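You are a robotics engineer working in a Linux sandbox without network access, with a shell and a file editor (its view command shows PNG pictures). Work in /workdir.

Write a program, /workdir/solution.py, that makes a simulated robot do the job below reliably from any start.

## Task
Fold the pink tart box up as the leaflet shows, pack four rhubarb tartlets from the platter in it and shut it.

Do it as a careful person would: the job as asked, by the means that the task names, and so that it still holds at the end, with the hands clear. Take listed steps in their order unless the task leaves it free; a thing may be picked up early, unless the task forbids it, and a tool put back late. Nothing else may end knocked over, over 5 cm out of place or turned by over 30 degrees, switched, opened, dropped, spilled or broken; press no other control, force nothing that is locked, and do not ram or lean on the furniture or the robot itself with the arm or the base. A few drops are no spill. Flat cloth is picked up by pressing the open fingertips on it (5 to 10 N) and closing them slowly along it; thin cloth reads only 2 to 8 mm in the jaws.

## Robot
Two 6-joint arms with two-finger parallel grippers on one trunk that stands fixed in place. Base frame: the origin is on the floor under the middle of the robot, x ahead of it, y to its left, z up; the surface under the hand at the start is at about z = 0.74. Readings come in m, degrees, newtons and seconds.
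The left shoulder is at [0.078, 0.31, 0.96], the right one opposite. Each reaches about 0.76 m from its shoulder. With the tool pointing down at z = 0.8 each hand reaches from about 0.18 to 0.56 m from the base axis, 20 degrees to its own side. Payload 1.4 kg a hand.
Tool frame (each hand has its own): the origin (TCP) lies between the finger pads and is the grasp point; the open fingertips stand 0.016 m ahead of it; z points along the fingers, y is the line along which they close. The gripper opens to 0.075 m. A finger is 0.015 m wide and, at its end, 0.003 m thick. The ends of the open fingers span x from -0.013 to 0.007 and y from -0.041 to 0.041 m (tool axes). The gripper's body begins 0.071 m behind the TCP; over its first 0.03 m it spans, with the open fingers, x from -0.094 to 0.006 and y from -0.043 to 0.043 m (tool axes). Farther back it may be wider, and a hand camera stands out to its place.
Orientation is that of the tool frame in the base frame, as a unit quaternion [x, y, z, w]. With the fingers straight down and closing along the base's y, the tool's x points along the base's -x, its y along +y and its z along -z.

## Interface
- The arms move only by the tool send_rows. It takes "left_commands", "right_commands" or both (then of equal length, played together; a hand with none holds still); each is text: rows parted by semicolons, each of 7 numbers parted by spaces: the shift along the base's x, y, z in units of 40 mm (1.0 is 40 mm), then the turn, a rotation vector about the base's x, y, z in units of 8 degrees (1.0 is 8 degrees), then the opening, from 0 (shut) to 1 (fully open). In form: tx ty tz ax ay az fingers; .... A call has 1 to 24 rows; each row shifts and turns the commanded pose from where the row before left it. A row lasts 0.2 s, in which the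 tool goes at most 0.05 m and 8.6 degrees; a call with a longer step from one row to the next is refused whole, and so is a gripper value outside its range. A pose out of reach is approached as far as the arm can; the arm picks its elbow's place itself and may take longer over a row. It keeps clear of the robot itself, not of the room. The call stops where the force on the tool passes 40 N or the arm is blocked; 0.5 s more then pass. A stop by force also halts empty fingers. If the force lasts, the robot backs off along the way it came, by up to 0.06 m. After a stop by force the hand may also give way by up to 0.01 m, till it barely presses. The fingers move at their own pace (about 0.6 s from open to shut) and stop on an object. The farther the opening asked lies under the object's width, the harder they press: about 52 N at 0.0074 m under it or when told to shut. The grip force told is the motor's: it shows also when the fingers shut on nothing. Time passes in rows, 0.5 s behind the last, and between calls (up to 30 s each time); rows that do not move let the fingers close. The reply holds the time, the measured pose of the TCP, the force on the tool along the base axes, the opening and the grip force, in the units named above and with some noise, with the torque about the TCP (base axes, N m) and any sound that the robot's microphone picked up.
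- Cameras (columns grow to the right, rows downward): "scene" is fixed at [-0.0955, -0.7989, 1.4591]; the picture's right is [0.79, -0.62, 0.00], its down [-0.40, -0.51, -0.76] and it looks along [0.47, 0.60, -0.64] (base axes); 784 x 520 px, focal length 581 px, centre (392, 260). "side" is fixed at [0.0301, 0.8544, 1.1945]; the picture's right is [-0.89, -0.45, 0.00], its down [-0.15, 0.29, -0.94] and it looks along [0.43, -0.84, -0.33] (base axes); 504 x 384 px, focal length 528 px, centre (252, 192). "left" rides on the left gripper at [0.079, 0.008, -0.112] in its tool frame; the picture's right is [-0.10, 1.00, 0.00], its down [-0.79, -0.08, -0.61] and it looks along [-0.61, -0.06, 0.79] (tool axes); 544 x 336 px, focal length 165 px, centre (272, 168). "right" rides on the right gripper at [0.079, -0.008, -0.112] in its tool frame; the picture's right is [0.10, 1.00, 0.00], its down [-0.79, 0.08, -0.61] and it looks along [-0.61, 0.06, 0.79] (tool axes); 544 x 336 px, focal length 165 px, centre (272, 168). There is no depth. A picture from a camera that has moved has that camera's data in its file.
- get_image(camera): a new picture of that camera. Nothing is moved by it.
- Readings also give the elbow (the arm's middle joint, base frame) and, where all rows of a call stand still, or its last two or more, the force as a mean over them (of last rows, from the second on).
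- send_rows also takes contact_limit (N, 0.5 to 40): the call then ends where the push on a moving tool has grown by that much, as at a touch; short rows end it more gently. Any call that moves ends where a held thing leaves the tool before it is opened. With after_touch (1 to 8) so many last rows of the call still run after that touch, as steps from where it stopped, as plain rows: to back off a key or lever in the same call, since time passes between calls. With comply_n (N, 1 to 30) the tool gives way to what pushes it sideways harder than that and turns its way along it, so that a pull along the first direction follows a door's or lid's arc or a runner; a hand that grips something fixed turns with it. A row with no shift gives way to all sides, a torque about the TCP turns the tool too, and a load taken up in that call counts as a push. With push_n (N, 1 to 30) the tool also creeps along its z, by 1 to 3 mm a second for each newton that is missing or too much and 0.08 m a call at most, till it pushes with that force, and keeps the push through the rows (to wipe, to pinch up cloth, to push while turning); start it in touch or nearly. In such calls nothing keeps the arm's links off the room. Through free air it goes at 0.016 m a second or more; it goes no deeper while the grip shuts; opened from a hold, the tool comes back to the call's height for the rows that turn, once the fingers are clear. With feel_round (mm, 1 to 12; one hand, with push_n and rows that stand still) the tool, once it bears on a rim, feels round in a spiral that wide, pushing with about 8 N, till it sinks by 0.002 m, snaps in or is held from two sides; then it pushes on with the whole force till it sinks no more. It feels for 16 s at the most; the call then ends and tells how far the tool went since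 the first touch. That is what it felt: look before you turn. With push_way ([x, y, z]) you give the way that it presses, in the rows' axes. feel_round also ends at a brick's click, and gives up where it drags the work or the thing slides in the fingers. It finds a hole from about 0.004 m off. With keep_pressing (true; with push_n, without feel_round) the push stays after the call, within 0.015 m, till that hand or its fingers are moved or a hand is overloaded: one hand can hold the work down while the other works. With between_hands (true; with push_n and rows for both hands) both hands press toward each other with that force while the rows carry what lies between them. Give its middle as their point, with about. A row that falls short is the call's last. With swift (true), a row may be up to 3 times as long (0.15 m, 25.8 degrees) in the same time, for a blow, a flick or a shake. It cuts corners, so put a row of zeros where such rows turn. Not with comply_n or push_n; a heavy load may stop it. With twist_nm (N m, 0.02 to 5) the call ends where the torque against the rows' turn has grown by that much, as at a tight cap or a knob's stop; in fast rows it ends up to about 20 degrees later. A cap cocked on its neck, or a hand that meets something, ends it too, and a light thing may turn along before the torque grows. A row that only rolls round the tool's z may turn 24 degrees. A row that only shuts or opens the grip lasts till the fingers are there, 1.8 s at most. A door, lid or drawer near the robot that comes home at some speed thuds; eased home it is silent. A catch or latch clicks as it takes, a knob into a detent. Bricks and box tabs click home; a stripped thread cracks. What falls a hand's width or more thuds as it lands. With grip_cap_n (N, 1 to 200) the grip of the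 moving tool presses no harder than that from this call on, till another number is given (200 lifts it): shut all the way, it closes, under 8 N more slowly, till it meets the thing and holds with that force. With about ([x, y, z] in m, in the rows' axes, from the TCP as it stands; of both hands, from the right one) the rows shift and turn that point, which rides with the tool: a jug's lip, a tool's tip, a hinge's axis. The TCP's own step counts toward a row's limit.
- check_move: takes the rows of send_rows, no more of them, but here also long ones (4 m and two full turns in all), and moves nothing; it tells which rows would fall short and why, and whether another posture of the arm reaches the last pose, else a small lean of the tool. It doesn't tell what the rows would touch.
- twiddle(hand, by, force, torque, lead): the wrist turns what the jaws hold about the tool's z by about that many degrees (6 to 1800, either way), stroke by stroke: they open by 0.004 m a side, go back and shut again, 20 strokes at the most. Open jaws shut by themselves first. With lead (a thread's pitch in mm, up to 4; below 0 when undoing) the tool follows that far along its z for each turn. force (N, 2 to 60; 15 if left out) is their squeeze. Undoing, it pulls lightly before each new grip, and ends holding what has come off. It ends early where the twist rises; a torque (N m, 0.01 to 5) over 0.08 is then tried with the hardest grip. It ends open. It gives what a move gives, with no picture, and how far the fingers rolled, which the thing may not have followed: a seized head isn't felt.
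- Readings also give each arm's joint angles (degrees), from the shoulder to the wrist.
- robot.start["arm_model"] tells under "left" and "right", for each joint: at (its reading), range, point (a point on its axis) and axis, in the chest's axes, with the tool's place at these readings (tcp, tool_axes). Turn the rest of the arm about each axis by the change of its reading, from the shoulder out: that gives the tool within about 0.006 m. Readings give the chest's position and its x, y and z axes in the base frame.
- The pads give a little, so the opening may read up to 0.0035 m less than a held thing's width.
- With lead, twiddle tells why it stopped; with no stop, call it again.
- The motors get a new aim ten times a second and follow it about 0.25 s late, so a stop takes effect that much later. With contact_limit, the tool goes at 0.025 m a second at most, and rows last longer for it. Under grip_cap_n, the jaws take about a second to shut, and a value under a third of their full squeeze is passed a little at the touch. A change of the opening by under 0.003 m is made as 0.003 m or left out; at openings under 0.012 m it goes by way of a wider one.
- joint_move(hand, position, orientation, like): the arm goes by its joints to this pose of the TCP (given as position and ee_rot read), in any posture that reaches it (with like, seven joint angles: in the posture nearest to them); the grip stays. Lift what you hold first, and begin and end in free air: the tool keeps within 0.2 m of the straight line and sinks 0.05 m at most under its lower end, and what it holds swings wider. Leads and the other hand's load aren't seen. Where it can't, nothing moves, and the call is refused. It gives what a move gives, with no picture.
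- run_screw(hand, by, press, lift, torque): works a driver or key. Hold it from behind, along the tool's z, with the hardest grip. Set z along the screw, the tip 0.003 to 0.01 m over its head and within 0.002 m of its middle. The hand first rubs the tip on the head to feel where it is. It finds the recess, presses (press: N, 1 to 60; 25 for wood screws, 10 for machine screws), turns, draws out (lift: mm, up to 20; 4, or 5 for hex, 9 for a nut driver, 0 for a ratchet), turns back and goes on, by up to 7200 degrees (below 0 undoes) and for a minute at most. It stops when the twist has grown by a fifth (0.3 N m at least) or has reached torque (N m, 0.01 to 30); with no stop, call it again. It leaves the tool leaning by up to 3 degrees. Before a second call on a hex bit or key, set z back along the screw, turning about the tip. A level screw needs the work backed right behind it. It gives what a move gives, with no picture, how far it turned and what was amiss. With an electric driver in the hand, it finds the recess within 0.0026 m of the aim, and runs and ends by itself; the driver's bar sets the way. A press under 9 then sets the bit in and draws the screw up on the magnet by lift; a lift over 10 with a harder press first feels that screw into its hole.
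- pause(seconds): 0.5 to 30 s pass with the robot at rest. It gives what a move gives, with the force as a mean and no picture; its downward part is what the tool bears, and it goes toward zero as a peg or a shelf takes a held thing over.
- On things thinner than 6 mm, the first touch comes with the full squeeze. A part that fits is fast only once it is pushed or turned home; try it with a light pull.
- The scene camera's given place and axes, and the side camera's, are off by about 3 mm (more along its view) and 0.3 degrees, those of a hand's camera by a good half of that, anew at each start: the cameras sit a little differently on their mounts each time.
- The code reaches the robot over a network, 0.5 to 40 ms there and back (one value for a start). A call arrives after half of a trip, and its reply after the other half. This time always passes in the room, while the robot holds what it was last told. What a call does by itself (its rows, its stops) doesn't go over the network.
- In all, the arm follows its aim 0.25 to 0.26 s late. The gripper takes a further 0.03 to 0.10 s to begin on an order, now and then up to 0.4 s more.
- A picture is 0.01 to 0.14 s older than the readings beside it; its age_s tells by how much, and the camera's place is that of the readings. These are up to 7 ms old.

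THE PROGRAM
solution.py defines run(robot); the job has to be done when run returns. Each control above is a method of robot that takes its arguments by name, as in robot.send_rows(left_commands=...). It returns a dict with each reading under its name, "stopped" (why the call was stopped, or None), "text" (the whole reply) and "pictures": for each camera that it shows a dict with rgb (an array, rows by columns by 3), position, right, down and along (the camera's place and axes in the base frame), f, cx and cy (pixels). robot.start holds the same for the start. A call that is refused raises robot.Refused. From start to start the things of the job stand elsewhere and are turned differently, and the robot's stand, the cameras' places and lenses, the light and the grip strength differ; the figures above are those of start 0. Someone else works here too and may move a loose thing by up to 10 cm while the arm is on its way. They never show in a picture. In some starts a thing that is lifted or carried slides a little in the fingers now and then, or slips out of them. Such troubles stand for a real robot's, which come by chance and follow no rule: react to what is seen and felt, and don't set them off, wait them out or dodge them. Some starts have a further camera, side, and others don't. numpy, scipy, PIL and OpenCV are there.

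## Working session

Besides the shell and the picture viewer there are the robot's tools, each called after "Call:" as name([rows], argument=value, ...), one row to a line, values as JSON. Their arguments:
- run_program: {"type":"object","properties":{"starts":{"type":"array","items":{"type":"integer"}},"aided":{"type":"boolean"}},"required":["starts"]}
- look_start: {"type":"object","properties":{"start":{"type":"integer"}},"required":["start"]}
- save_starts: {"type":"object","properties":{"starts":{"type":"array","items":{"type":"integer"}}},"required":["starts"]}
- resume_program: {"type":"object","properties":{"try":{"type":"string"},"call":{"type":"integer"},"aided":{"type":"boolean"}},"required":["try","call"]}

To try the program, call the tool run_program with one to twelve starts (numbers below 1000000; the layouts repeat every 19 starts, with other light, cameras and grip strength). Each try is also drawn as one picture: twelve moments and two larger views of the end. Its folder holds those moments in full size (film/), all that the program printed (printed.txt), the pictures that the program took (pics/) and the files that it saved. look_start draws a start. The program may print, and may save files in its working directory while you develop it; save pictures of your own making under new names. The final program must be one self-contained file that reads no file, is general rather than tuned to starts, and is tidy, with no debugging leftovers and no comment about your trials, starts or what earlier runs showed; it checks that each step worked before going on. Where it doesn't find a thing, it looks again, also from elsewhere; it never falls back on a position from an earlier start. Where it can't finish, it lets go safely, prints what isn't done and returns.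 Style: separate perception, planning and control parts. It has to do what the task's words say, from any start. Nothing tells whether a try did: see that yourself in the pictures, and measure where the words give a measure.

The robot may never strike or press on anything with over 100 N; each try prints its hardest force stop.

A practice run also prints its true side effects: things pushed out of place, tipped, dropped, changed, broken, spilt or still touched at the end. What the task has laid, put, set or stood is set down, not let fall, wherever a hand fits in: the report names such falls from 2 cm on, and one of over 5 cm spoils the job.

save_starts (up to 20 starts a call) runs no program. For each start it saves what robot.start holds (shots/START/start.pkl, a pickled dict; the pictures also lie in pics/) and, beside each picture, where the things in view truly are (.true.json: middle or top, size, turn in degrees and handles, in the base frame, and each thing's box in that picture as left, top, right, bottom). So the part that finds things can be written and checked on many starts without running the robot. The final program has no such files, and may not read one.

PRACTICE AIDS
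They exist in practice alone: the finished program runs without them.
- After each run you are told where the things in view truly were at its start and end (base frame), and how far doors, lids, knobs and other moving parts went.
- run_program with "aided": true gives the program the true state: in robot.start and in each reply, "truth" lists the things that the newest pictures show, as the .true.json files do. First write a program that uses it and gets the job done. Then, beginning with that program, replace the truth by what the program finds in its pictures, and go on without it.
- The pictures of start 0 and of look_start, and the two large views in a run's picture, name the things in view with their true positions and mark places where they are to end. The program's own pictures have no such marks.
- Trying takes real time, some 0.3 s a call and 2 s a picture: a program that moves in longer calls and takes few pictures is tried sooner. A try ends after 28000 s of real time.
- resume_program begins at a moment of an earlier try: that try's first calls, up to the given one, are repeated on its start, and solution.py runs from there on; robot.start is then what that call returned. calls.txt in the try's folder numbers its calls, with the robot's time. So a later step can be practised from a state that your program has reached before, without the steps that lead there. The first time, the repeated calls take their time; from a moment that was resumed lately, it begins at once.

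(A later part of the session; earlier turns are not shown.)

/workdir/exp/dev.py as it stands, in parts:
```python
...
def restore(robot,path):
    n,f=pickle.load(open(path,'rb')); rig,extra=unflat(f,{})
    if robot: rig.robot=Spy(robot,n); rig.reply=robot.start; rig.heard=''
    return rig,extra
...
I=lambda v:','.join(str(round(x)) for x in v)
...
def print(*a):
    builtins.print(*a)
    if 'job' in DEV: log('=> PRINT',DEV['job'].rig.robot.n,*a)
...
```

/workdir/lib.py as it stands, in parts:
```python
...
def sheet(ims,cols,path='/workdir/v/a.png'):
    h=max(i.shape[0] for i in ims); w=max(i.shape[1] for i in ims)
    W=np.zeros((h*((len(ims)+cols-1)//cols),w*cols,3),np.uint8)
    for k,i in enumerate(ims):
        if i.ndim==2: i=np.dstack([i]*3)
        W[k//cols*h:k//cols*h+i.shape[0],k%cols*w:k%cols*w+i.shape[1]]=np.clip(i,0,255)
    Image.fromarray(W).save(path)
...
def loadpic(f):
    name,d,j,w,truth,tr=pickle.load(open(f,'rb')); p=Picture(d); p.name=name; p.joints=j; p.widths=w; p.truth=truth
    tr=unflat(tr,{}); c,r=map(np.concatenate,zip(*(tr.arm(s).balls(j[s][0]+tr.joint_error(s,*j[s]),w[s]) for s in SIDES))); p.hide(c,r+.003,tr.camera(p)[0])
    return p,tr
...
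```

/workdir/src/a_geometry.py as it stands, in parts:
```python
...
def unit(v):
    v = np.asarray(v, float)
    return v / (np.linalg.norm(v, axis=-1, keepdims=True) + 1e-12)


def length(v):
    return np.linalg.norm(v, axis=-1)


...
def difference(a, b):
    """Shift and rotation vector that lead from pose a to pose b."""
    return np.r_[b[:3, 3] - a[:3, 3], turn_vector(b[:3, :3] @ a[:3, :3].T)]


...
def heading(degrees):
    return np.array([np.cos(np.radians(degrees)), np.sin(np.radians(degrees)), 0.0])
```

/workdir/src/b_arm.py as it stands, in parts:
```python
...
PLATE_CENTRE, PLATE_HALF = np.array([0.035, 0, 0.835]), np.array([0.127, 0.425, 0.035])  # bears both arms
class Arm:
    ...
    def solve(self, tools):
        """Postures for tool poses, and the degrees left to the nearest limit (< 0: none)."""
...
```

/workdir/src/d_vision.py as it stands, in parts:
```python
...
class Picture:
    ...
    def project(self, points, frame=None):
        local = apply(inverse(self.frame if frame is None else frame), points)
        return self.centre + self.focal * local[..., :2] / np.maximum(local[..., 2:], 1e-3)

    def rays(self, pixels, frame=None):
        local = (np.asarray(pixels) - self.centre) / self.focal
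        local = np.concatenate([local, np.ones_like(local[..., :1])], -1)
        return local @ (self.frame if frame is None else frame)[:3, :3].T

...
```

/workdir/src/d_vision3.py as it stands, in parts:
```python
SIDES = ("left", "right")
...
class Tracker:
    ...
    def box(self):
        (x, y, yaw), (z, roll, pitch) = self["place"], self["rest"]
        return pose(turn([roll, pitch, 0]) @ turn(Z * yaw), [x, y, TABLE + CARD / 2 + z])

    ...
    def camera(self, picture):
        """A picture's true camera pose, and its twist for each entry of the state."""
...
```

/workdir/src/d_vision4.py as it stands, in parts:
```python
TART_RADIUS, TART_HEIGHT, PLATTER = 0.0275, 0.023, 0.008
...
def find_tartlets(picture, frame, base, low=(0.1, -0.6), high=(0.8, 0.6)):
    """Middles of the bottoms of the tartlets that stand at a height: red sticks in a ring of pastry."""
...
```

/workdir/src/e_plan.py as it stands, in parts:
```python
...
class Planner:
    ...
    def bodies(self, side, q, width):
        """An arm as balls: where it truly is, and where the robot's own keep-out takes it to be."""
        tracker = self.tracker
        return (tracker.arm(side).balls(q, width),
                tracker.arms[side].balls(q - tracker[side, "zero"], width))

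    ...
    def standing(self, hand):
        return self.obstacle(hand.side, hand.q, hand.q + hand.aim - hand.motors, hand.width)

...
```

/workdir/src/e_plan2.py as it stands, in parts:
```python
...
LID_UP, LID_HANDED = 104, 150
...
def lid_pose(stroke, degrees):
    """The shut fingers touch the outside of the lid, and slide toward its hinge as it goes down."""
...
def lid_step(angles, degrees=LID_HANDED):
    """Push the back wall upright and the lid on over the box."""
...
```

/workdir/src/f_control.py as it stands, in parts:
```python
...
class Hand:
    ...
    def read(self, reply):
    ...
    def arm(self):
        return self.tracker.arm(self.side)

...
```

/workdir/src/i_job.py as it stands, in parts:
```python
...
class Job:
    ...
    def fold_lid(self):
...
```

Call:
run_program(starts=[7,13,0], aided=true)

```text
start 7: the program ran to its end; ended at 44 s after 26 calls; force stops 0; side effects: none; picture: runs/088_start7/film.png
truly, at the start (base frame, m): pink tart box middle [0.492, -0.125, 0.741], turned -160.0 degrees; rhubarb tartlet middle [0.46, 0.275, 0.76], turned -1.0 degrees; pink tart box inside top [0.492, -0.127, 0.743], turned -160.0 degrees; rhubarb tartlet middle [0.529, 0.22, 0.76], turned -38.0 degrees; rhubarb tartlet middle [0.471, 0.147, 0.76], turned 36.0 degrees; rhubarb tartlet middle [0.402, 0.201, 0.76], turned 73.0 degrees; pink tart box right front ear middle [0.347, -0.053, 0.741], turned to -0.0 degrees (shut 90.0, open 0.0); pink tart box right side middle [0.387, -0.163, 0.741], turned to 0.0 degrees (shut 90.0, open 0.0); pink tart box front wall middle [0.452, -0.015, 0.741], turned to -0.0 degrees (shut 90.0, open 0.0); platter middle [0.466, 0.211, 0.744], turned 142.0 degrees; pink tart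 box wall top middle [0.442, 0.011, 0.741], turned to -0.0 degrees (shut 90.0, open 0.0); pink tart box inner wall middle [0.433, 0.038, 0.741], turned to -0.0 degrees (shut 90.0, open 0.0); pink tart box right back ear middle [0.427, -0.272, 0.741], turned to 0.0 degrees (shut 90.0, open 0.0); pink tart box back wall middle [0.532, -0.235, 0.741], turned to -0.0 degrees (shut 90.0, open 0.0); pink tart box left front ear middle [0.557, 0.023, 0.741], turned to -0.0 degrees (shut 90.0, open 0.0); pink tart box left side middle [0.597, -0.087, 0.741], turned to 0.0 degrees (shut 90.0, open 0.0)
truly, at the end (base frame, m): pink tart box middle [0.492, -0.125, 0.741], turned -160.0 degrees; rhubarb tartlet middle [0.46, 0.275, 0.76], turned -1.0 degrees; pink tart box inside top [0.492, -0.127, 0.743], turned -160.0 degrees; rhubarb tartlet middle [0.529, 0.22, 0.76], turned -38.0 degrees; rhubarb tartlet middle [0.471, 0.147, 0.76], turned 36.0 degrees; rhubarb tartlet middle [0.402, 0.201, 0.76], turned 73.0 degrees; pink tart box right back ear middle [0.427, -0.272, 0.741], turned to 0.0 degrees (shut 90.0, open 0.0); pink tart box right lid wing middle [0.476, -0.377, 0.741], turned to 0.0 degrees (shut 90.0, open 0.0); platter middle [0.466, 0.211, 0.744], turned 142.0 degrees; pink tart box right side middle [0.387, -0.163, 0.741], turned to 0.0 degrees (shut 90.0, open 0.0); pink tart box lid middle [0.57, -0.34, 0.741], turned to 0.0 degrees (shut 90.0, open 0.0); pink tart box back wall middle [0.532, -0.235, 0.741], turned to -0.0 degrees (shut 90.0, open 0.0); pink tart box lid flap middle [0.607, -0.44, 0.741], turned to 0.0 degrees (shut 90.0, open 0.0); pink tart box right front ear middle [0.347, -0.053, 0.741], turned to -0.0 degrees (shut 90.0, open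 0.0)
truly, parts that move: pink tart box right front ear turns from 90 (shut) to 0 (open) degrees: -0 at the start, -0 to -0 on the way, -0 at the end; pink tart box right side turns from 90 (shut) to 0 (open) degrees: 0 at the start, 0 to 0 on the way, 0 at the end; pink tart box front wall turns from 90 (shut) to 0 (open) degrees: -0 at the start, -0 to -0 on the way, -0 at the end; pink tart box wall top turns from 90 (shut) to 0 (open) degrees: -0 at the start, -0 to -0 on the way, -0 at the end; pink tart box inner wall turns from 90 (shut) to 0 (open) degrees: -0 at the start, -0 to -0 on the way, -0 at the end; pink tart box right back ear turns from 90 (shut) to 0 (open) degrees: 0 at the start, 0 to 0 on the way, 0 at the end; pink tart box back wall turns from 90 (shut) to 0 (open) degrees: -0 at the start, -0 to -0 on the way, -0 at the end; pink tart box left front ear turns from 90 (shut) to 0 (open) degrees: -0 at the start, -0 to -0 on the way, -0 at the end
go: the right hand does not reach

start 13: the program ran to its end; ended at 50 s after 29 calls; force stops 0; side effects: none; picture: runs/088_start13/film.png
truly, at the start (base frame, m): pink tart box middle [0.372, -0.057, 0.741], turned 167.0 degrees; rhubarb tartlet middle [0.412, 0.361, 0.76], turned -4.0 degrees; pink tart box inside top [0.372, -0.058, 0.743], turned 167.0 degrees; rhubarb tartlet middle [0.417, 0.232, 0.76], turned 33.0 degrees; rhubarb tartlet middle [0.35, 0.29, 0.76], turned 70.0 degrees; rhubarb tartlet middle [0.479, 0.303, 0.76], turned -41.0 degrees; pink tart box right side middle [0.263, -0.032, 0.741], turned to 0.0 degrees (shut 90.0, open 0.0); pink tart box right front ear middle [0.289, 0.083, 0.741], turned to -0.0 degrees (shut 90.0, open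 0.0); pink tart box right back ear middle [0.238, -0.145, 0.741], turned to 0.0 degrees (shut 90.0, open 0.0); pink tart box front wall middle [0.398, 0.057, 0.741], turned to -0.0 degrees (shut 90.0, open 0.0); platter middle [0.415, 0.296, 0.744], turned 139.0 degrees; pink tart box wall top middle [0.404, 0.085, 0.741], turned to -0.0 degrees (shut 90.0, open 0.0); pink tart box back wall middle [0.346, -0.171, 0.741], turned to -0.0 degrees (shut 90.0, open 0.0); pink tart box inner wall middle [0.41, 0.112, 0.741], turned to 0.0 degrees (shut 90.0, open 0.0); pink tart box left side middle [0.481, -0.081, 0.741], turned to 0.0 degrees (shut 90.0, open 0.0); pink tart box left front ear middle [0.507, 0.033, 0.741], turned to -0.0 degrees (shut 90.0, open 0.0)
truly, at the end (base frame, m): pink tart box middle [0.372, -0.057, 0.741], turned 167.0 degrees; rhubarb tartlet middle [0.412, 0.361, 0.76], turned -4.0 degrees; pink tart box inside top [0.372, -0.058, 0.743], turned 167.0 degrees; rhubarb tartlet middle [0.417, 0.232, 0.76], turned 33.0 degrees; rhubarb tartlet middle [0.35, 0.29, 0.76], turned 70.0 degrees; rhubarb tartlet middle [0.479, 0.303, 0.76], turned -41.0 degrees; pink tart box lid flap middle [0.298, -0.384, 0.741], turned to 0.0 degrees (shut 90.0, open 0.0); platter middle [0.415, 0.296, 0.744], turned 139.0 degrees; pink tart box lid middle [0.322, -0.279, 0.741], turned to 0.0 degrees (shut 90.0, open 0.0); pink tart box right lid wing middle [0.222, -0.26, 0.741], turned to 0.0 degrees (shut 90.0, open 0.0); pink tart box left lid wing middle [0.42, -0.305, 0.741], turned to 0.0 degrees (shut 90.0, open 0.0); pink tart box back wall middle [0.346, -0.171, 0.741], turned to -0.0 degrees (shut 90.0, open 0.0); pink tart box right back ear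 middle [0.238, -0.145, 0.741], turned to 0.0 degrees (shut 90.0, open 0.0); pink tart box left back ear middle [0.455, -0.195, 0.741], turned to 0.0 degrees (shut 90.0, open 0.0); pink tart box inner wall middle [0.41, 0.112, 0.741], turned to 0.0 degrees (shut 90.0, open 0.0); pink tart box right front ear middle [0.289, 0.083, 0.741], turned to -0.0 degrees (shut 90.0, open 0.0)
truly, parts that move: pink tart box right side turns from 90 (shut) to 0 (open) degrees: 0 at the start, 0 to 0 on the way, 0 at the end; pink tart box right front ear turns from 90 (shut) to 0 (open) degrees: -0 at the start, -0 to -0 on the way, -0 at the end; pink tart box right back ear turns from 90 (shut) to 0 (open) degrees: 0 at the start, 0 to 0 on the way, 0 at the end; pink tart box front wall turns from 90 (shut) to 0 (open) degrees: -0 at the start, -0 to -0 on the way, -0 at the end; pink tart box wall top turns from 90 (shut) to 0 (open) degrees: -0 at the start, -0 to -0 on the way, -0 at the end; pink tart box back wall turns from 90 (shut) to 0 (open) degrees: -0 at the start, -0 to -0 on the way, -0 at the end; pink tart box inner wall turns from 90 (shut) to 0 (open) degrees: 0 at the start, 0 to 0 on the way, 0 at the end; pink tart box left side turns from 90 (shut) to 0 (open) degrees: 0 at the start, 0 to 0 on the way, 0 at the end
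go: the right hand does not reach

start 0: the program ran to its end; ended at 43 s after 26 calls; force stops 0; side effects: none; picture: runs/088_start0/film.png
truly, at the start (base frame, m): pink tart box middle [0.414, -0.271, 0.741], turned 175.0 degrees; rhubarb tartlet middle [0.417, 0.175, 0.76], turned -40.0 degrees; pink tart box inside top [0.414, -0.273, 0.743], turned 175.0 degrees; rhubarb tartlet middle [0.463, 0.093, 0.76], turned -114.0 degrees; rhubarb tartlet middle [0.386, 0.05, 0.76], turned -151.0 degrees; rhubarb tartlet middle [0.34, 0.132, 0.76], turned -77.0 degrees; gift crate middle [0.495, 0.47, 0.76], turned -90.0 degrees; pink tart box right front ear middle [0.313, -0.144, 0.741], turned to -0.0 degrees (shut 90.0, open 0.0); pink tart box right side middle [0.303, -0.261, 0.741], turned to 0.0 degrees (shut 90.0, open 0.0); pink tart box front wall middle [0.424, -0.155, 0.741], turned to -0.0 degrees (shut 90.0, open 0.0); pink tart box wall top middle [0.427, -0.126, 0.741], turned to -0.0 degrees (shut 90.0, open 0.0); pink tart box inner wall middle [0.429, -0.098, 0.741], turned to 0.0 degrees (shut 90.0, open 0.0); pink tart box right back ear middle [0.293, -0.377, 0.741], turned to 0.0 degrees (shut 90.0, open 0.0); pink tart box back wall middle [0.404, -0.387, 0.741], turned to -0.0 degrees (shut 90.0, open 0.0); pink tart box left front ear middle [0.535, -0.164, 0.741], turned to -0.0 degrees (shut 90.0, open 0.0); pink tart box left side middle [0.525, -0.281, 0.741], turned to 0.0 degrees (shut 90.0, open 0.0)
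truly, at the end (base frame, m): pink tart box middle [0.414, -0.271, 0.741], turned 175.0 degrees; rhubarb tartlet middle [0.417, 0.175, 0.76], turned -40.0 degrees; pink tart box inside top [0.414, -0.273, 0.743], turned 175.0 degrees; rhubarb tartlet middle [0.463, 0.093, 0.76], turned -114.0 degrees; rhubarb tartlet middle [0.386, 0.05, 0.76], turned -151.0 degrees; rhubarb tartlet middle [0.34, 0.132, 0.76], turned -77.0 degrees; pink tart box right back ear middle [0.293, -0.377, 0.741], turned to 0.0 degrees (shut 90.0, open 0.0); pink tart box right lid wing middle [0.292, -0.493, 0.741], turned to 0.0 degrees (shut 90.0, open 0.0); pink tart box right side middle [0.303, -0.261, 0.741], turned to 0.0 degrees (shut 90.0, open 0.0); pink tart box back wall middle [0.404, -0.387, 0.741], turned to -0.0 degrees (shut 90.0, open 0.0); pink tart box lid middle [0.394, -0.498, 0.741], turned to 0.0 degrees (shut 90.0, open 0.0); gift crate middle [0.495, 0.47, 0.76], turned -90.0 degrees; pink tart box lid flap middle [0.384, -0.605, 0.741], turned to 0.0 degrees (shut 90.0, open 0.0); pink tart box left back ear middle [0.515, -0.396, 0.741], turned to 0.0 degrees (shut 90.0, open 0.0); pink tart box right front ear middle [0.313, -0.144, 0.741], turned to -0.0 degrees (shut 90.0, open 0.0); pink tart box left lid wing middle [0.495, -0.51, 0.741], turned to 0.0 degrees (shut 90.0, open 0.0)
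truly, parts that move: pink tart box right front ear turns from 90 (shut) to 0 (open) degrees: -0 at the start, -0 to -0 on the way, -0 at the end; pink tart box right side turns from 90 (shut) to 0 (open) degrees: 0 at the start, 0 to 0 on the way, 0 at the end; pink tart box front wall turns from 90 (shut) to 0 (open) degrees: -0 at the start, -0 to -0 on the way, -0 at the end; pink tart box wall top turns from 90 (shut) to 0 (open) degrees: -0 at the start, -0 to -0 on the way, -0 at the end; pink tart box inner wall turns from 90 (shut) to 0 (open) degrees: 0 at the start, 0 to 0 on the way, 0 at the end; pink tart box right back ear turns from 90 (shut) to 0 (open) degrees: 0 at the start, 0 to 0 on the way, 0 at the end; pink tart box back wall turns from 90 (shut) to 0 (open) degrees: -0 at the start, -0 to -0 on the way, -0 at the end; pink tart box left front ear turns from 90 (shut) to 0 (open) degrees: -0 at the start, -0 to -0 on the way, -0 at the end
go: the right hand does not reach
```

```bash
cd /workdir && cat > t46.py <<'EOF'
exec(open('lib.py').read())
ims=[]
for r in ('088_start7','088_start13','088_start0'):
    for f in sorted(glob.glob(f'runs/{r}/p*_right.pk'))[-3:]:
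        p,tr=loadpic(f); fr=tr.camera(p)[0]; print(f,fr[:3,3])
        im=(255*(p.rgb/255)**.7).astype('u1')
        for y,col in ((-.6,(255,0,0)),(-.7,(0,255,0)),(-.8,(0,0,255))):
            px=p.project(np.array([[x,y,.74] for x in np.arange(0.1,.71,.1)]),fr)
            for a in px: cv2.circle(im,tuple(np.clip(a,-99,999).astype(int)),2,col,-1)
        ims.append(im[::-1,::-1])
sheet(ims,3)
EOF
python3 t46.py
```

```text
runs/088_start7/p0022_right.pk [ 0.2659 -0.3294  0.9657]
runs/088_start7/p0024_right.pk [ 0.4488 -0.2595  1.0959]
runs/088_start7/p0026_right.pk [ 0.1821 -0.3307  1.0986]
runs/088_start13/p0025_right.pk [ 0.2663 -0.3262  0.9651]
runs/088_start13/p0027_right.pk [ 0.4468 -0.2557  1.0953]
runs/088_start13/p0029_right.pk [ 0.1799 -0.3277  1.0983]
runs/088_start0/p0022_right.pk [ 0.2658 -0.3269  0.9649]
runs/088_start0/p0024_right.pk [ 0.4456 -0.2555  1.0947]
runs/088_start0/p0026_right.pk [ 0.1815 -0.3276  1.0973]
```

View /workdir/v/a.png

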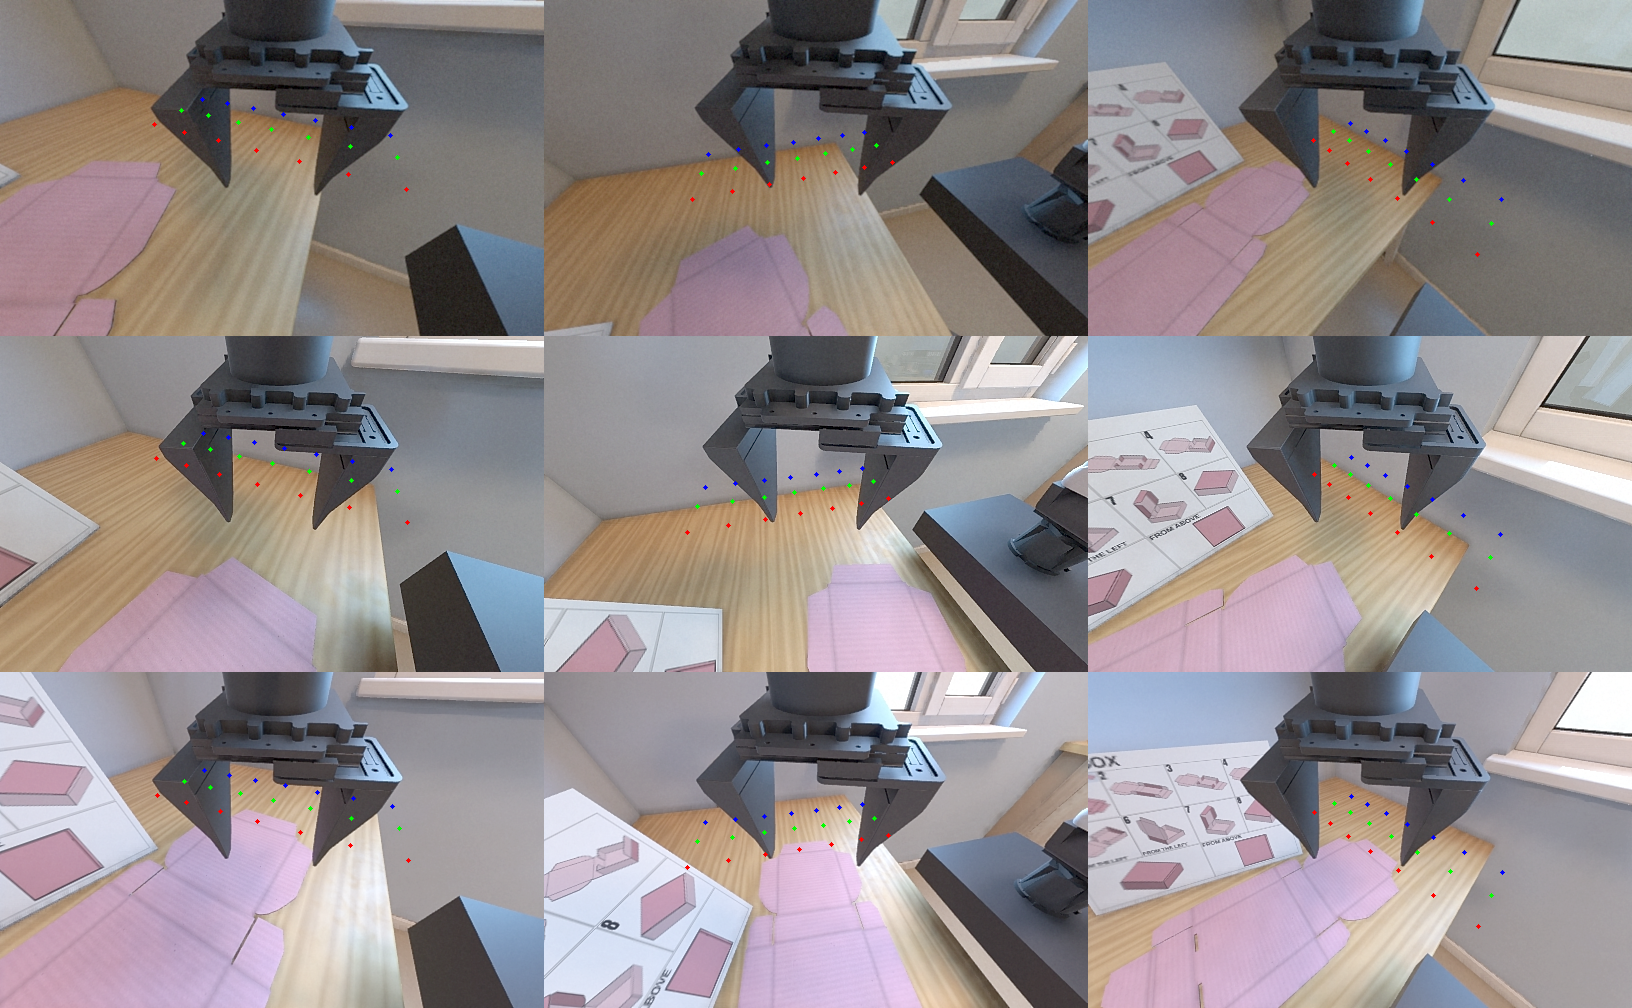

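```bash
cd /workdir && cat > t47.py <<'EOF'
exec(open('lib.py').read())
def tri(r,pxs):
    A=[];b=[]
    for f,pp in zip(sorted(glob.glob(f'runs/{r}/p*_right.pk'))[-3:],pxs):
        p,tr=loadpic(f); fr=tr.camera(p)[0]
        for a in pp:
            d=p.rays(np.array((543-a[0],335-a[1]),float),fr); n=unit([-d[2],d[1]]); A.append(n); b.append(n@fr[1:3,3])
    s=np.linalg.lstsq(np.array(A),b,rcond=None)[0]; print(r,s,(np.array(A)@s-b)*1e3); return s
R={'088_start13':[[(357,25),(543,37)],[(381,85),(535,78)],[(390,132),(543,193)]],
   '088_start0':[[(360,25),(543,26)],[(360,68),(480,62)],[(400,97),(543,127)]],
   '088_start7':[[(340,22),(543,32)],[(380,77),(512,67)],[(405,108),(543,152)]]}
ims=[]
for r,px in R.items():
    y,z=tri(r,px)
    for f in sorted(glob.glob(f'runs/{r}/p*_right.pk'))[-4:]:
        p,tr=loadpic(f); fr=tr.camera(p)[0]; im=(255*(p.rgb/255)**.9).astype('u1')
        for dz,col in ((0,(255,0,0)),(.03,(0,0,255))):
            for a in p.project(np.array([[x,y,z+dz] for x in np.arange(-.2,.41,.1)]),fr): cv2.circle(im,tuple(np.clip(a,-99,999).astype(int)),2,col,-1)
        ims.append(im[::-1,::-1][:220,250:])
sheet(ims,4)
EOF
python3 t47.py
```

```text
088_start13 [-0.6454  0.9545] [ 0.124  -1.6244  7.5976 -3.4819  2.0171 -4.7164]
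088_start0 [-0.8789  0.9565] [-6.1613  4.5201 -1.4135  6.6402 -4.6353  1.0344]
088_start7 [-0.741   0.9576] [ 0.6068 -0.0485 -7.1556 -9.7858 12.7546  3.6512]
```

View /workdir/v/a.png

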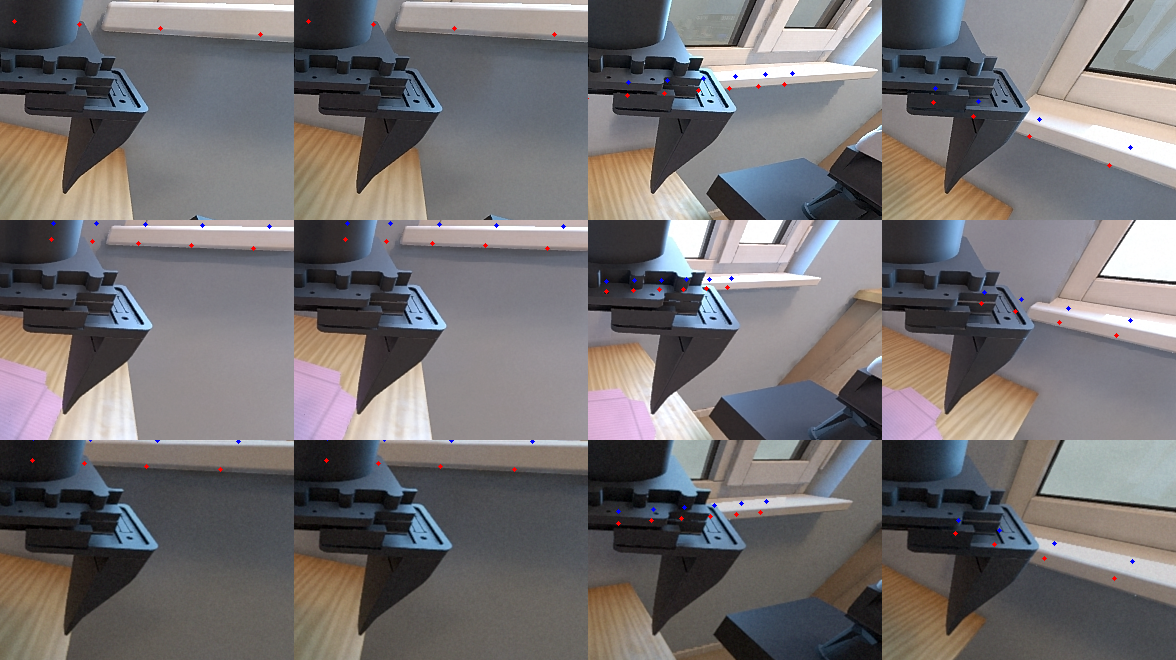

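```bash
cd /workdir; for s in 0 5; do echo "#### $s"; sed -n '/CK fold_front/,$p' runs/087_start$s/trace.txt | grep -E '^=>|LOOK|!|push_lid' | grep -v 'hardest press' | cut -c1-160 | head -62; done
```

```text
#### 0
=> CK fold_front 264 499
267 LOOK ri 91 e3,-5,1  
280 LOOK riscsi 94 e3,-4,0  
=> 280 raise_panel near wing r0.1 b2,-4,0 NW=30
282 LOOK ri 89 e2,-3,0  
291 LOOK riscsi 92 e2,-4,0  
=> 291 crease near wing r0.0 b1,-5,0 NW=56
293 LOOK ri 90 e2,-5,0  
304 LOOK riscsi 91 e2,-4,0  
=> 304 flatten near wing r0.0 b1,-4,0 NW=83
306 LOOK ri 90 e1,-6,0  
320 LOOK riscsi 95 e1,-4,0 FW30-4 
=> 320 raise_panel far wing r0.1 b1,-4,0 FW=30
322 LOOK ri 87 e0,-4,0 FW30-5 
331 LOOK riscsi 92 e1,-3,0 fr90+5 
=> 331 crease far wing r0.0 b1,-3,0 FW=54
333 LOOK ri 87 e1,-3,0 FW54-4 fr90+5 
344 LOOK riscsi 93 e1,-3,0  
=> 344 flatten far wing r0.0 b1,-3,0 FW=86
346 LOOK ri 88 e2,-2,0  
360 LOOK riscsi 93 e2,-3,0  
=> 360 raise_panel flap r0.1 b2,-3,0 flap=32 FW=83
362 LOOK ri 91 e2,-2,0  
371 LOOK riscsi 94 e2,-3,-1  
=> 371 crease flap r0.0 b2,-3,-1 flap=60
=> CK fold_lid 371 666
374 LOOK le 78 e2,-1,0  
379 LOOK ri 87 e1,-1,0 flap60+5 
388 LOOK riscsi 92 e1,-2,0  
=> 388 lift_back flap r0.0 b1,-2,0
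390 LOOK ri 69 e3,-3,-1  
   ! 391 right hand out of reach, appro row 17 (row 17: the arm would meet the robot's body; short by 0.01 m and 1.0 degrees)
391 push_lid r -54,-140,188 d0,0,0 w0.0 F0,-3,1 g40 b3,-3,-1 lid=8 bk=72 FAIL
   ! 392 right hand out of reach, appro row 1 (row 1: the arm would meet the robot's body; short by 0.015 m and 4.0 degrees)
392 push_lid r -54,-140,187 d0,0,0 w0.0 F0,-3,0 g40 b3,-3,-1 FAIL
=> 392 raise_back grip r0.3 b3,-3,-1 lid=8 bk=72
=> PRINT 392 raising the back wall: something is in the way of the lid
400 LOOK leriscsi 1,4,16,20,16,14 e90,203,-29 flap55+7 lid3-5 bk46-19 
=> PRINT 400 looking again: the box is not seen clearly
406 LOOK le 6,10,21,19,23,28 e91,203,-29 flap55+8 
=> PRINT 406 raising the back wall: the box is not seen clearly
412 LOOK leriscsi 8,12,20,29,26,19 e91,203,-29 flap55+8 
=> PRINT 412 looking again: the box is not seen clearly
418 LOOK le 14,13,11,21,14,6 e91,203,-29 flap55+8 
=> PRINT 418 raising the back wall: the box is not seen clearly
424 LOOK leriscsi 13,15,28,19,19,15 e91,203,-29 flap55+8 
=> PRINT 424 looking again: the box is not seen clearly
430 LOOK le 20,10,22,21,21,30 e91,203,-29 flap55+8 
=> PRINT 430 raising the back wall: the box is not seen clearly
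436 LOOK leriscsi 10,15,29,18,19,19 e91,203,-29 flap55+8 
=> PRINT 436 looking again: the box is not seen clearly
442 LOOK le 9,6,25,27,23,27 e91,203,-29 flap55+8 
=> PRINT 442 raising the back wall: the box is not seen clearly
448 LOOK leriscsi 11,16,18,18,19,13 e91,203,-29 flap55+8 
=> PRINT 448 looking again: the box is not seen clearly
454 LOOK le 12,12,11,21,17,9 e91,203,-29 flap55+8 
=> PRINT 454 raising the back wall: the box is not seen clearly
460 LOOK leriscsi 13,14,29,19,19,14 e91,203,-29 flap55+8 
=> PRINT 460 looking again: the box is not seen clearly
=> PRINT 460 UNFINISHED raising the back wall
#### 5
=> CK fold_front 311 564
314 LOOK ri 90 e4,2,0 top81+5 in98-5 
328 LOOK riscsi 93 e3,1,1 top81+5 in98-5 
=> 328 raise_panel near wing r0.0 b3,0,1 NW=31
330 LOOK ri 89 e3,2,1 top81+5 in98-5 
339 LOOK riscsi 93 e2,1,0 top81+5 in98-5 
=> 339 crease near wing r0.0 b2,1,0 NW=56
341 LOOK ri 90 e3,1,0 top81+5 in98-5 
352 LOOK riscsi 94 e2,1,0 top81+5 in98-5 
=> 352 flatten near wing r0.0 b2,1,0 NW=82
354 LOOK ri 86 e1,2,0 top81+5 in98-5 
366 LOOK riscsi 93 e2,1,0 top81+5 in98-5 
=> 366 flatten near wing r0.1 b2,1,0 NW=90
368 LOOK ri 90 e2,0,0 top81+5 in98-5 
382 LOOK riscsi 91 e2,2,0 top81+5 FW25-5 in98-5 
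=> 382 raise_panel far wing r0.0 b2,1,0 FW=25
384 LOOK ri 85 e1,2,0 top81+5 FW25-5 in98-5 
395 LOOK riscsi 92 e2,2,0 top81+5 in98-5 
=> 395 crease far wing r0.0 b2,1,0 FW=58
397 LOOK ri 88 e1,2,0 top81+5 in98-5 
408 LOOK riscsi 92 e2,2,0 top81+5 in98-5 
=> 408 flatten far wing r0.0 b2,2,0 FW=85
410 LOOK ri 91 e2,4,0 top81+5 in98-5 
424 LOOK riscsi 93 e2,2,0 top81+5 in98-5 
=> 424 raise_panel flap r0.1 b2,2,0 flap=31 FW=81
426 LOOK ri 56 e2,4,-1 top81+5 in98-5 
435 LOOK riscsi 93 e2,2,0 top81+5 in98-5 
=> 435 crease flap r0.0 b2,1,0 flap=61
=> CK fold_lid 435 778
438 LOOK le 76 e1,2,1 top81+5 in98-5 
443 LOOK ri 84 e1,4,0 flap61+4 in98-5 top81+5 
452 LOOK riscsi 92 e1,2,0 in98-5 top81+5 
=> 452 lift_back flap r0.0 b1,2,0
454 LOOK ri 68 e6,4,0 in98-6 top81+5 
   ! 455 right hand out of reach, appro row 22 (row 22: the arm would meet the robot's body; short by 0.008 m and 0.0 degrees)
455 push_lid r -53,-109,191 d0,0,0 w0.0 F0,-3,1 g36 b7,2,0 lid=8 bk=81 FAIL
   ! 456 right hand out of reach, appro row 1 (row 1: the arm would meet the robot's body; short by 0.014 m and 2.0 degrees)
456 push_lid r -53,-109,191 d0,0,0 w0.0 F0,-2,1 g36 b7,2,0 FAIL
=> 456 raise_back grip r0.4 b7,2,0 lid=8 bk=81
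=> PRINT 456 raising the back wall: something is in the way of the lid
   ! 460 right hand out of reach, appro row 1 (row 1: the arm would meet the robot's body; short by 0.004 m and 5.0 degrees)
=> PRINT 460 looking again: the right arm was stopped
465 LOOK le 23,12,57 e3,4,0 lid3-8 bk51+4 top81+5 in98-6 
=> PRINT 465 raising the back wall: the box has been moved
   ! 466 right hand out of reach, appro row 1 (row 1: the arm would meet the robot's body; short by 0.003 m and 2.0 degrees)
   ! 467 right hand out of reach, appro row 2 (row 2: the arm would meet the robot's body; short by 0.009 m and 2.0 degrees)
473 LOOK leriscsi 39,39,38,37,31,39 e3,6,0 top81+5 in98-6 bk26+29 
=> PRINT 473 looking again: the box is not seen clearly
=> CK fold_back 473 850
492 LOOK ri 41,30,36,29,36,36 e3,6,0 bk26+29 top81+5 in98-6 
=> 496 pack pick r-0.4 b2,7,0 tilt3 bk=26
=> PRINT 496 packing tartlet 1: the tartlet is not in its place
506 LOOK leriscsi 39,39,39,31,41,40 e0,5,0 top81+5 in98-6 fr90-5 bk26+24 
525 LOOK ri 51,38,37,40,33,36 e0,5,0 bk26+24 top81+5 in98-6 fr90-5 FW81+5 lid-1-4 
=> 529 pack pick r-0.2 b-1,5,0 tilt3
=> PRINT 529 packing tartlet 1: the tartlet is not in its place
539 LOOK leriscsi 39,39,71 e1,5,1 top81+5 in98-6 fr90-5 
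557 LOOK ri 81 e3,5,0 FB91-4 top81+5 in98-6 fr90-8 lid-1-5 
=> 560 pack pick r-0.2 b2,5,0 tilt3 lid=-2
570 LOOK ri 80 e4,5,0 top81+5 in98-6 fr90-8 lid-2-5 
=> 573 pack pick r-0.5 b1,7,0 tilt3
582 LOOK le 66 e3,5,0 top81+5 in98-6 fr90-5 
```

```bash
cd /workdir && sed -n '/CK fold_lid/,/400 LOOK/p' runs/087_start0/trace.txt | cut -c1-150; cat > t48.py <<'EOF'
exec(open('lib.py').read())
for S,n,cost in ((0,390,.3),(5,454,.4)):
    rig,job=restore(None,f'runs/087_start{S}/fold_lid.ck'); job.planner.random=np.random.default_rng(0)
    p,tr=loadpic(sorted(glob.glob(f'runs/087_start{S}/p{n:04d}*'))[0])
    job.tracker.belief=tr.belief; tr=job.tracker; pl=job.planner
    for s,h in rig.hands.items(): h.motors,h.direction=p.joints[s]; h.aim=h.motors.copy(); h.goal=h.q; h.width=p.widths[s]
    st=lid_step(tr.angles,LID_UP); L=rig.hands['left']; h=rig.hands['right']
    s=min(st.strokes,key=lambda s:length(difference(tr.box@s.tools[0],h.pose)))
    print(S,s.yaw,s.lean,s.roll,s.cost,tr['place'],'zero',np.degrees(tr['right','zero']),np.degrees(tr['left','zero']),tr['right','foot'])
    for a in range(60,105,6):
        q,m=h.arm.solve(tr.box@lid_pose(s,a)); true,read=pl.bodies('right',q,0.)
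        c,r=read; plate=length(np.maximum(np.abs(c - PLATE_CENTRE) - PLATE_HALF, 0))-r
        oc,orr=pl.standing(L)[1]; d=length(c[:,None]-oc)-r[:,None]-orr
        own=length(c[17:,None]-c[:6])-r[17:,None]-r[:6]
        base=np.hypot(length(c[17:,:2]-h.model.points[0,:2]),np.maximum(c[17:,2]-.96,0))-r[17:]
        print(a,I(np.degrees(q)),round(m),'plate',plate[3:].argmin()+3,round(plate[3:].min()*1e3),'other',np.unravel_index(d.argmin(),d.shape),round(d.min()*1e3),'own',np.unravel_index(own.argmin(),own.shape),round(own.min()*1e3),'base',base.argmin(),round(base.min()*1e3))
EOF
python3 t48.py
```

```text
=> CK fold_lid 371 666
== 371 hold far l0.4 297,-195,4
372 travel l 40,40,82 d0,0,0 w40.5 F-1,0,0 g0 b2,-3,-1 
373 travel l 87,68,75 d-2,0,-7 w32.5 F3,-3,0 g0 b2,-3,-1 
374 LOOK le 78 e2,-1,0  
375 seize l 89,32,38 d1,1,2 w32.5 F-2,2,1 g0 b1,-1,0 
376 seize l 90,31,38 d2,0,2 w2.0 F-3,3,1 g52 b4,-2,0 
377 hold l 89,31,37 d2,1,2 w2.0 F0,3,4 g52 b4,-2,0 
== 377 lift_back flap r0.0 297,-197,3
378 travel r -6,-344,71 d-2,1,0 w40.5 F-1,3,0 g0 b4,-3,0 
379 LOOK ri 87 e1,-1,0 flap60+5 
380 seize r 10,-320,18 d-1,2,0 w40.5 F0,0,1 g0 b1,-1,0 
381 seize r 11,-321,17 d0,1,0 w2.0 F0,0,3 g52 b1,-1,0 flap=67 
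382 lift_back r 12,-134,224 d1,-2,-2 w2.0 F-1,-3,-1 g52 b1,-1,0 lid=13 bk=64 
384 lift_back r 12,-291,116 d0,0,-1 w2.0 F-2,1,-1 g52 b2,-3,0 lid=-0 
385 let_go r -7,-286,184 d0,1,-1 w49.8 F-1,0,-2 g0 b2,-3,0 flap=60 
388 LOOK riscsi 92 e1,-2,0  
=> 388 lift_back flap r0.0 b1,-2,0
== 388 raise_back grip r0.3 302,-198,3
389 travel r -97,-314,74 d-1,2,0 w0.0 F0,0,0 g40 b1,-3,0 bk=26 
390 LOOK ri 69 e3,-3,-1  
   ! 391 right hand out of reach, appro row 17 (row 17: the arm would meet the robot's body; short by 0.01 m and 1.0 degrees)
391 push_lid r -54,-140,188 d0,0,0 w0.0 F0,-3,1 g40 b3,-3,-1 lid=8 bk=72 FAIL
   ! 392 right hand out of reach, appro row 1 (row 1: the arm would meet the robot's body; short by 0.015 m and 4.0 degrees)
392 push_lid r -54,-140,187 d0,0,0 w0.0 F0,-3,0 g40 b3,-3,-1 FAIL
=> 392 raise_back grip r0.3 b3,-3,-1 lid=8 bk=72
=> PRINT 392 raising the back wall: something is in the way of the lid
393 withdraw l 88,29,38 d0,-1,1 w2.0 F-3,4,1 g52 b3,-3,-1 
394 let_go l 87,73,86 d-2,-2,-5 w32.0 F2,-2,0 g0 b18,105,-14 lid=2 bk=40 
395 travel l 19,598,222 d1,-3,0 w32.0 F2,0,1 g0 b18,105,-14 
396 travel r 0,-3,154 d-8,1,-6 w75.0 F-3,-2,1 g0 b102,197,-29 flap=55 lid=3 bk=46 
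400 LOOK leriscsi 1,4,16,20,16,14 e90,203,-29 flap55+7 lid3-5 bk46-19 
0 40 60 70 0.3 [ 0.3017 -0.1981  0.0598] zero [-0.514  -0.2598  0.6295  1.3295 -3.3448  3.1531] [-0.1389 -0.0841 -0.0462 -1.7678 -0.1525  1.7235] [ 0.0078 -0.0064 -0.0025 -0.0002 -0.0155 -0.0015]
60 -64,13,126,69,35,-52 19 plate 22 45 other (np.int64(32), np.int64(23)) 242 own (np.int64(5), np.int64(0)) 51 base 5 118
66 -63,8,130,69,34,-50 19 plate 22 54 other (np.int64(32), np.int64(23)) 227 own (np.int64(5), np.int64(0)) 31 base 5 100
72 -60,2,133,68,34,-46 20 plate 29 57 other (np.int64(32), np.int64(23)) 213 own (np.int64(5), np.int64(0)) 13 base 5 83
78 -57,-5,136,66,35,-39 22 plate 29 64 other (np.int64(32), np.int64(23)) 199 own (np.int64(5), np.int64(0)) -4 base 5 65
84 -53,-12,139,63,36,-31 25 plate 29 71 other (np.int64(33), np.int64(23)) 185 own (np.int64(5), np.int64(0)) -20 base 5 49
90 -48,-19,142,60,37,-23 28 plate 29 77 other (np.int64(33), np.int64(23)) 171 own (np.int64(5), np.int64(0)) -32 base 5 36
96 -42,-26,145,57,39,-13 30 plate 29 81 other (np.int64(33), np.int64(23)) 157 own (np.int64(5), np.int64(0)) -37 base 5 27
102 -35,-33,148,53,42,-3 27 plate 29 84 other (np.int64(33), np.int64(23)) 143 own (np.int64(5), np.int64(0)) -34 base 5 26
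5 40 50 70 0.4 [ 0.3051 -0.2183  0.0794] zero [ 0.2518 -0.4474  0.3511  1.1241  1.1795  1.3537] [-0.1476  0.2404 -0.0348  0.1444 -0.4713 -0.2488] [ 0.0052 -0.0027 -0.0013  0.0031 -0.0136  0.0007]
60 -61,13,120,65,43,-43 23 plate 22 70 other (np.int64(32), np.int64(23)) 241 own (np.int64(5), np.int64(1)) 69 base 5 142
66 -59,7,123,66,43,-40 22 plate 22 77 other (np.int64(32), np.int64(23)) 224 own (np.int64(5), np.int64(1)) 53 base 5 124
72 -57,2,126,65,42,-37 23 plate 29 86 other (np.int64(32), np.int64(23)) 207 own (np.int64(5), np.int64(1)) 36 base 5 106
78 -54,-4,129,64,43,-32 24 plate 29 87 other (np.int64(32), np.int64(23)) 192 own (np.int64(5), np.int64(1)) 21 base 5 90
84 -50,-9,132,63,44,-27 25 plate 29 91 other (np.int64(32), np.int64(23)) 177 own (np.int64(5), np.int64(1)) 8 base 5 77
90 -46,-15,135,61,44,-21 27 plate 29 95 other (np.int64(32), np.int64(23)) 162 own (np.int64(5), np.int64(1)) -4 base 5 64
96 -41,-20,138,58,46,-14 30 plate 29 97 other (np.int64(33), np.int64(23)) 147 own (np.int64(5), np.int64(1)) -13 base 5 55
102 -36,-25,141,55,47,-7 33 plate 29 97 other (np.int64(33), np.int64(23)) 133 own (np.int64(5), np.int64(1)) -18 base 5 48
```

```bash
cd /workdir && sed -n '/CK fold_back/,$p' runs/087_start14/trace.txt | cut -c1-150 | head -50; sed -n '/CK fold_back/,$p' runs/087_start7/trace.txt | grep -v 'hardest'| cut -c1-150 | head -22; cat t36.py
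```

```text
=> CK fold_back 419 770
420 travel l 17,586,222 d2,0,1 w32.0 F1,0,-2 g0 b1,-5,0 
421 travel r 7,-4,156 d0,2,-4 w75.0 F0,0,1 g0 b1,-5,0 
425 travel l 165,348,161 d1,0,2 w74.7 F-4,1,-1 g0 b1,-5,0 
427 travel l 161,344,162 d0,0,2 w74.7 F-3,2,-1 g0 b1,-5,0 
429 travel l 163,343,162 d0,1,2 w74.7 F-5,2,-2 g0 b1,-5,0 
== 430 pack pick l-0.1 378,-175,11
431 travel r -135,-206,223 d4,-1,1 w75.0 F0,1,-1 g0 b1,-5,0 
432 travel l 216,366,73 d-5,1,-7 w74.7 F3,0,0 g0 b1,-5,0 
434 pack l 221,365,20 d-1,0,2 w74.7 F1,-1,1 g0 b1,-5,0 
434 pack l 221,365,20 d0,0,0 w74.7 F1,-1,1 g0 b1,-5,0 
435 pack l 220,364,18 d-1,0,-2 w48.2 F0,1,1 g9 b1,-5,0 
436 pack l 219,365,75 d-3,0,-5 w47.0 F0,0,-3 g4 b1,-5,0 
437 pack l 37,-42,83 d0,1,2 w47.0 F-2,5,-1 g4 b1,-5,0 
438 LOOK le 75 e1,-4,-1 top80+4 in99-7 
439 pack l 38,-44,16 d1,0,4 w47.0 F0,0,2 g4 b0,-4,-1 
440 pack l 36,-38,67 d-1,5,-13 w65.0 F-2,3,-1 g0 b0,-4,-1 
=> 441 pack pick l-0.1 b0,-4,-1
== 441 pack pick l-0.1 379,-176,12
442 travel l 185,283,74 d-4,0,-6 w75.0 F4,-1,0 g0 b0,-4,-1 
444 pack l 187,280,21 d-3,0,2 w75.0 F0,1,2 g0 b0,-4,-1 
445 pack l 189,280,18 d0,0,0 w75.0 F0,1,1 g0 b0,-4,-1 
446 pack l 188,281,14 d-1,1,-4 w48.2 F1,0,3 g3 b0,-4,-1 
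447 pack l 186,282,72 d-3,2,-8 w48.2 F1,0,-3 g2 b0,-4,-1 
448 pack l -37,-39,78 d0,4,-3 w48.2 F-4,5,-2 g3 b0,-4,-1 
449 LOOK le 77 e3,-3,0 top80+4 in99-7 
450 pack l -38,-43,11 d-1,1,-1 w48.2 F-1,1,0 g2 b2,-4,0 
451 pack l -37,-43,76 d-1,0,-4 w65.1 F0,-1,-1 g0 b3,-4,0 
=> 452 pack pick l-0.1 b3,-4,0
=> PRINT 452 packing tartlet 2: the tartlet is not in its place
454 travel l 22,587,222 d2,0,1 w65.1 F2,1,0 g0 b3,-4,0 
455 travel r 6,-5,154 d-1,1,-6 w75.0 F-1,0,1 g0 b3,-4,0 
459 LOOK leriscsi 89 e3,-5,0 top80+4 in99-7 
460 travel r 8,-6,157 d1,0,-3 w75.0 F-2,-1,-2 g0 b2,-6,0 
464 travel l 151,349,158 d0,3,-2 w75.0 F-3,1,0 g0 b2,-6,0 
466 travel l 146,355,158 d-1,1,-2 w75.0 F-4,1,0 g0 b2,-6,0 
468 travel l 148,352,158 d-1,1,-2 w75.0 F-4,1,-1 g0 b2,-6,0 
470 travel r -135,-207,223 d5,-2,1 w75.0 F2,0,-1 g0 b2,-6,0 
471 travel l 29,202,157 d-4,-1,-3 w75.0 F-3,2,0 g0 b2,-6,0 
473 travel l 15,586,223 d-1,0,1 w75.0 F2,1,1 g0 b2,-6,0 
474 travel r 32,136,157 d2,1,-3 w75.0 F-2,-3,-1 g0 b2,-6,0 
== 475 pack pick r-0.0 378,-175,11
476 travel r 141,407,82 d1,0,1 w75.0 F-2,-6,0 g0 b2,-6,0 
478 pack r 138,405,22 d1,0,2 w75.0 F0,0,1 g0 b2,-6,0 
478 pack r 138,405,22 d0,0,0 w75.0 F0,0,1 g0 b2,-6,0 
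479 pack r 138,404,19 d0,0,-3 w48.5 F0,-1,2 g3 b2,-6,0 
480 pack r 138,403,67 d1,-2,-15 w43.5 F0,2,-2 g7 b2,-6,0 
481 pack r 39,-35,77 d-4,2,-4 w43.5 F2,0,0 g7 b2,-6,0 
482 LOOK ri 82 e2,-6,0 top80+4 in99-7 
483 pack r 61,-34,26 d18,3,13 w43.5 F-1,0,8 g6 b1,-6,0 
=> CK fold_back 553 1024
554 travel l 85,571,222 d1,0,1 w32.0 F2,0,0 g0 b-4,-4,1 
555 travel r 7,-7,159 d1,-1,-2 w74.9 F0,-1,1 g0 b-4,-4,1 
== 558 pack pick l-0.1 369,-168,17
559 travel r -158,-195,219 d-5,4,-3 w74.9 F1,0,-1 g0 b-4,-4,1 
560 travel l 264,327,70 d-11,4,-10 w74.9 F-3,0,0 g0 b-4,-4,1 
562 pack l 276,322,20 d2,-2,2 w74.9 F1,1,1 g0 b-4,-4,1 
563 pack l 276,322,19 d0,0,0 w74.9 F1,0,1 g0 b-4,-4,1 
564 pack l 274,323,18 d-1,1,-1 w47.6 F-1,0,3 g3 b-4,-4,1 
565 pack l 271,324,74 d-3,0,-6 w44.7 F0,-1,-2 g4 b-4,-4,1 
566 pack l 41,-40,80 d1,2,0 w44.7 F-3,5,-1 g5 b-4,-4,1 
567 LOOK le 73 e-2,-6,1 in98-5 
568 pack l 39,-39,11 d-1,2,0 w44.7 F0,1,0 g5 b-4,-5,1 
569 pack l 40,-42,74 d0,0,-6 w64.5 F1,-2,-2 g0 b-4,-4,1 
=> 570 pack pick l-0.1 b-4,-4,1
== 570 pack pick l-0.1 368,-167,17
571 travel l 192,268,74 d-2,2,-6 w74.6 F0,-1,1 g0 b-4,-4,1 
573 pack l 194,270,19 d1,0,0 w74.6 F-1,1,2 g0 b-4,-4,1 
573 pack l 194,270,19 d0,0,0 w74.6 F-1,1,2 g0 b-4,-4,1 
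574 pack l 194,270,17 d0,0,-2 w48.1 F-2,-1,2 g8 b-4,-4,1 
575 pack l 191,273,73 d-2,3,-8 w46.8 F-1,0,-2 g3 b-4,-4,1 
576 pack l -36,-40,80 d0,3,0 w46.8 F-2,5,1 g3 b-4,-4,1 
exec(open('lib.py').read())
ims=[]
for f in sorted(glob.glob('runs/086_start5/p0*.pk'))[:10]:
    p,tr=loadpic(f); a=overlay(p,tr); ims.append(cv2.resize(np.ascontiguousarray(a),None,fx=.7,fy=.7,interpolation=cv2.INTER_AREA))
    print(f[-14:],[I(t[:2]*1e3) for t in find_tartlets(p,tr.camera(p)[0],.748)])
sheet(ims,4)
```

```bash
cd /workdir && cat > t36.py <<'EOF'
exec(open('lib.py').read())
ims=[]; r=sys.argv[1]; want=[int(a) for a in sys.argv[2:]]
for f in sorted(glob.glob(f'runs/{r}/p0*.pk')):
    if int(f.split('/p')[-1][:4]) not in want: continue
    p,tr=loadpic(f); fr=tr.camera(p)[0]; a=(255*(p.rgb/255)**.8).astype('u1')
    ts=find_tartlets(p,fr,.746)
    for t in ts:
        for px in p.project(np.array([t+TART_HEIGHT*Z+TART_RADIUS*heading(k) for k in range(0,360,30)]),fr): cv2.circle(a,tuple(np.clip(px,-99,999).astype(int)),1,(0,255,0),-1)
    a=np.ascontiguousarray(a[::-1,::-1]) if p.name in SIDES else cv2.resize(a,None,fx=336/a.shape[0],fy=336/a.shape[0],interpolation=cv2.INTER_AREA)
    cv2.putText(a,f.split('/p')[-1][:-3],(5,18),0,.6,(255,255,0),2); ims.append(a)
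sheet(ims,3)
EOF
python3 t36.py 087_start14 422 423 424 426 433 438 441 452 461
```

```text
(no output)
```

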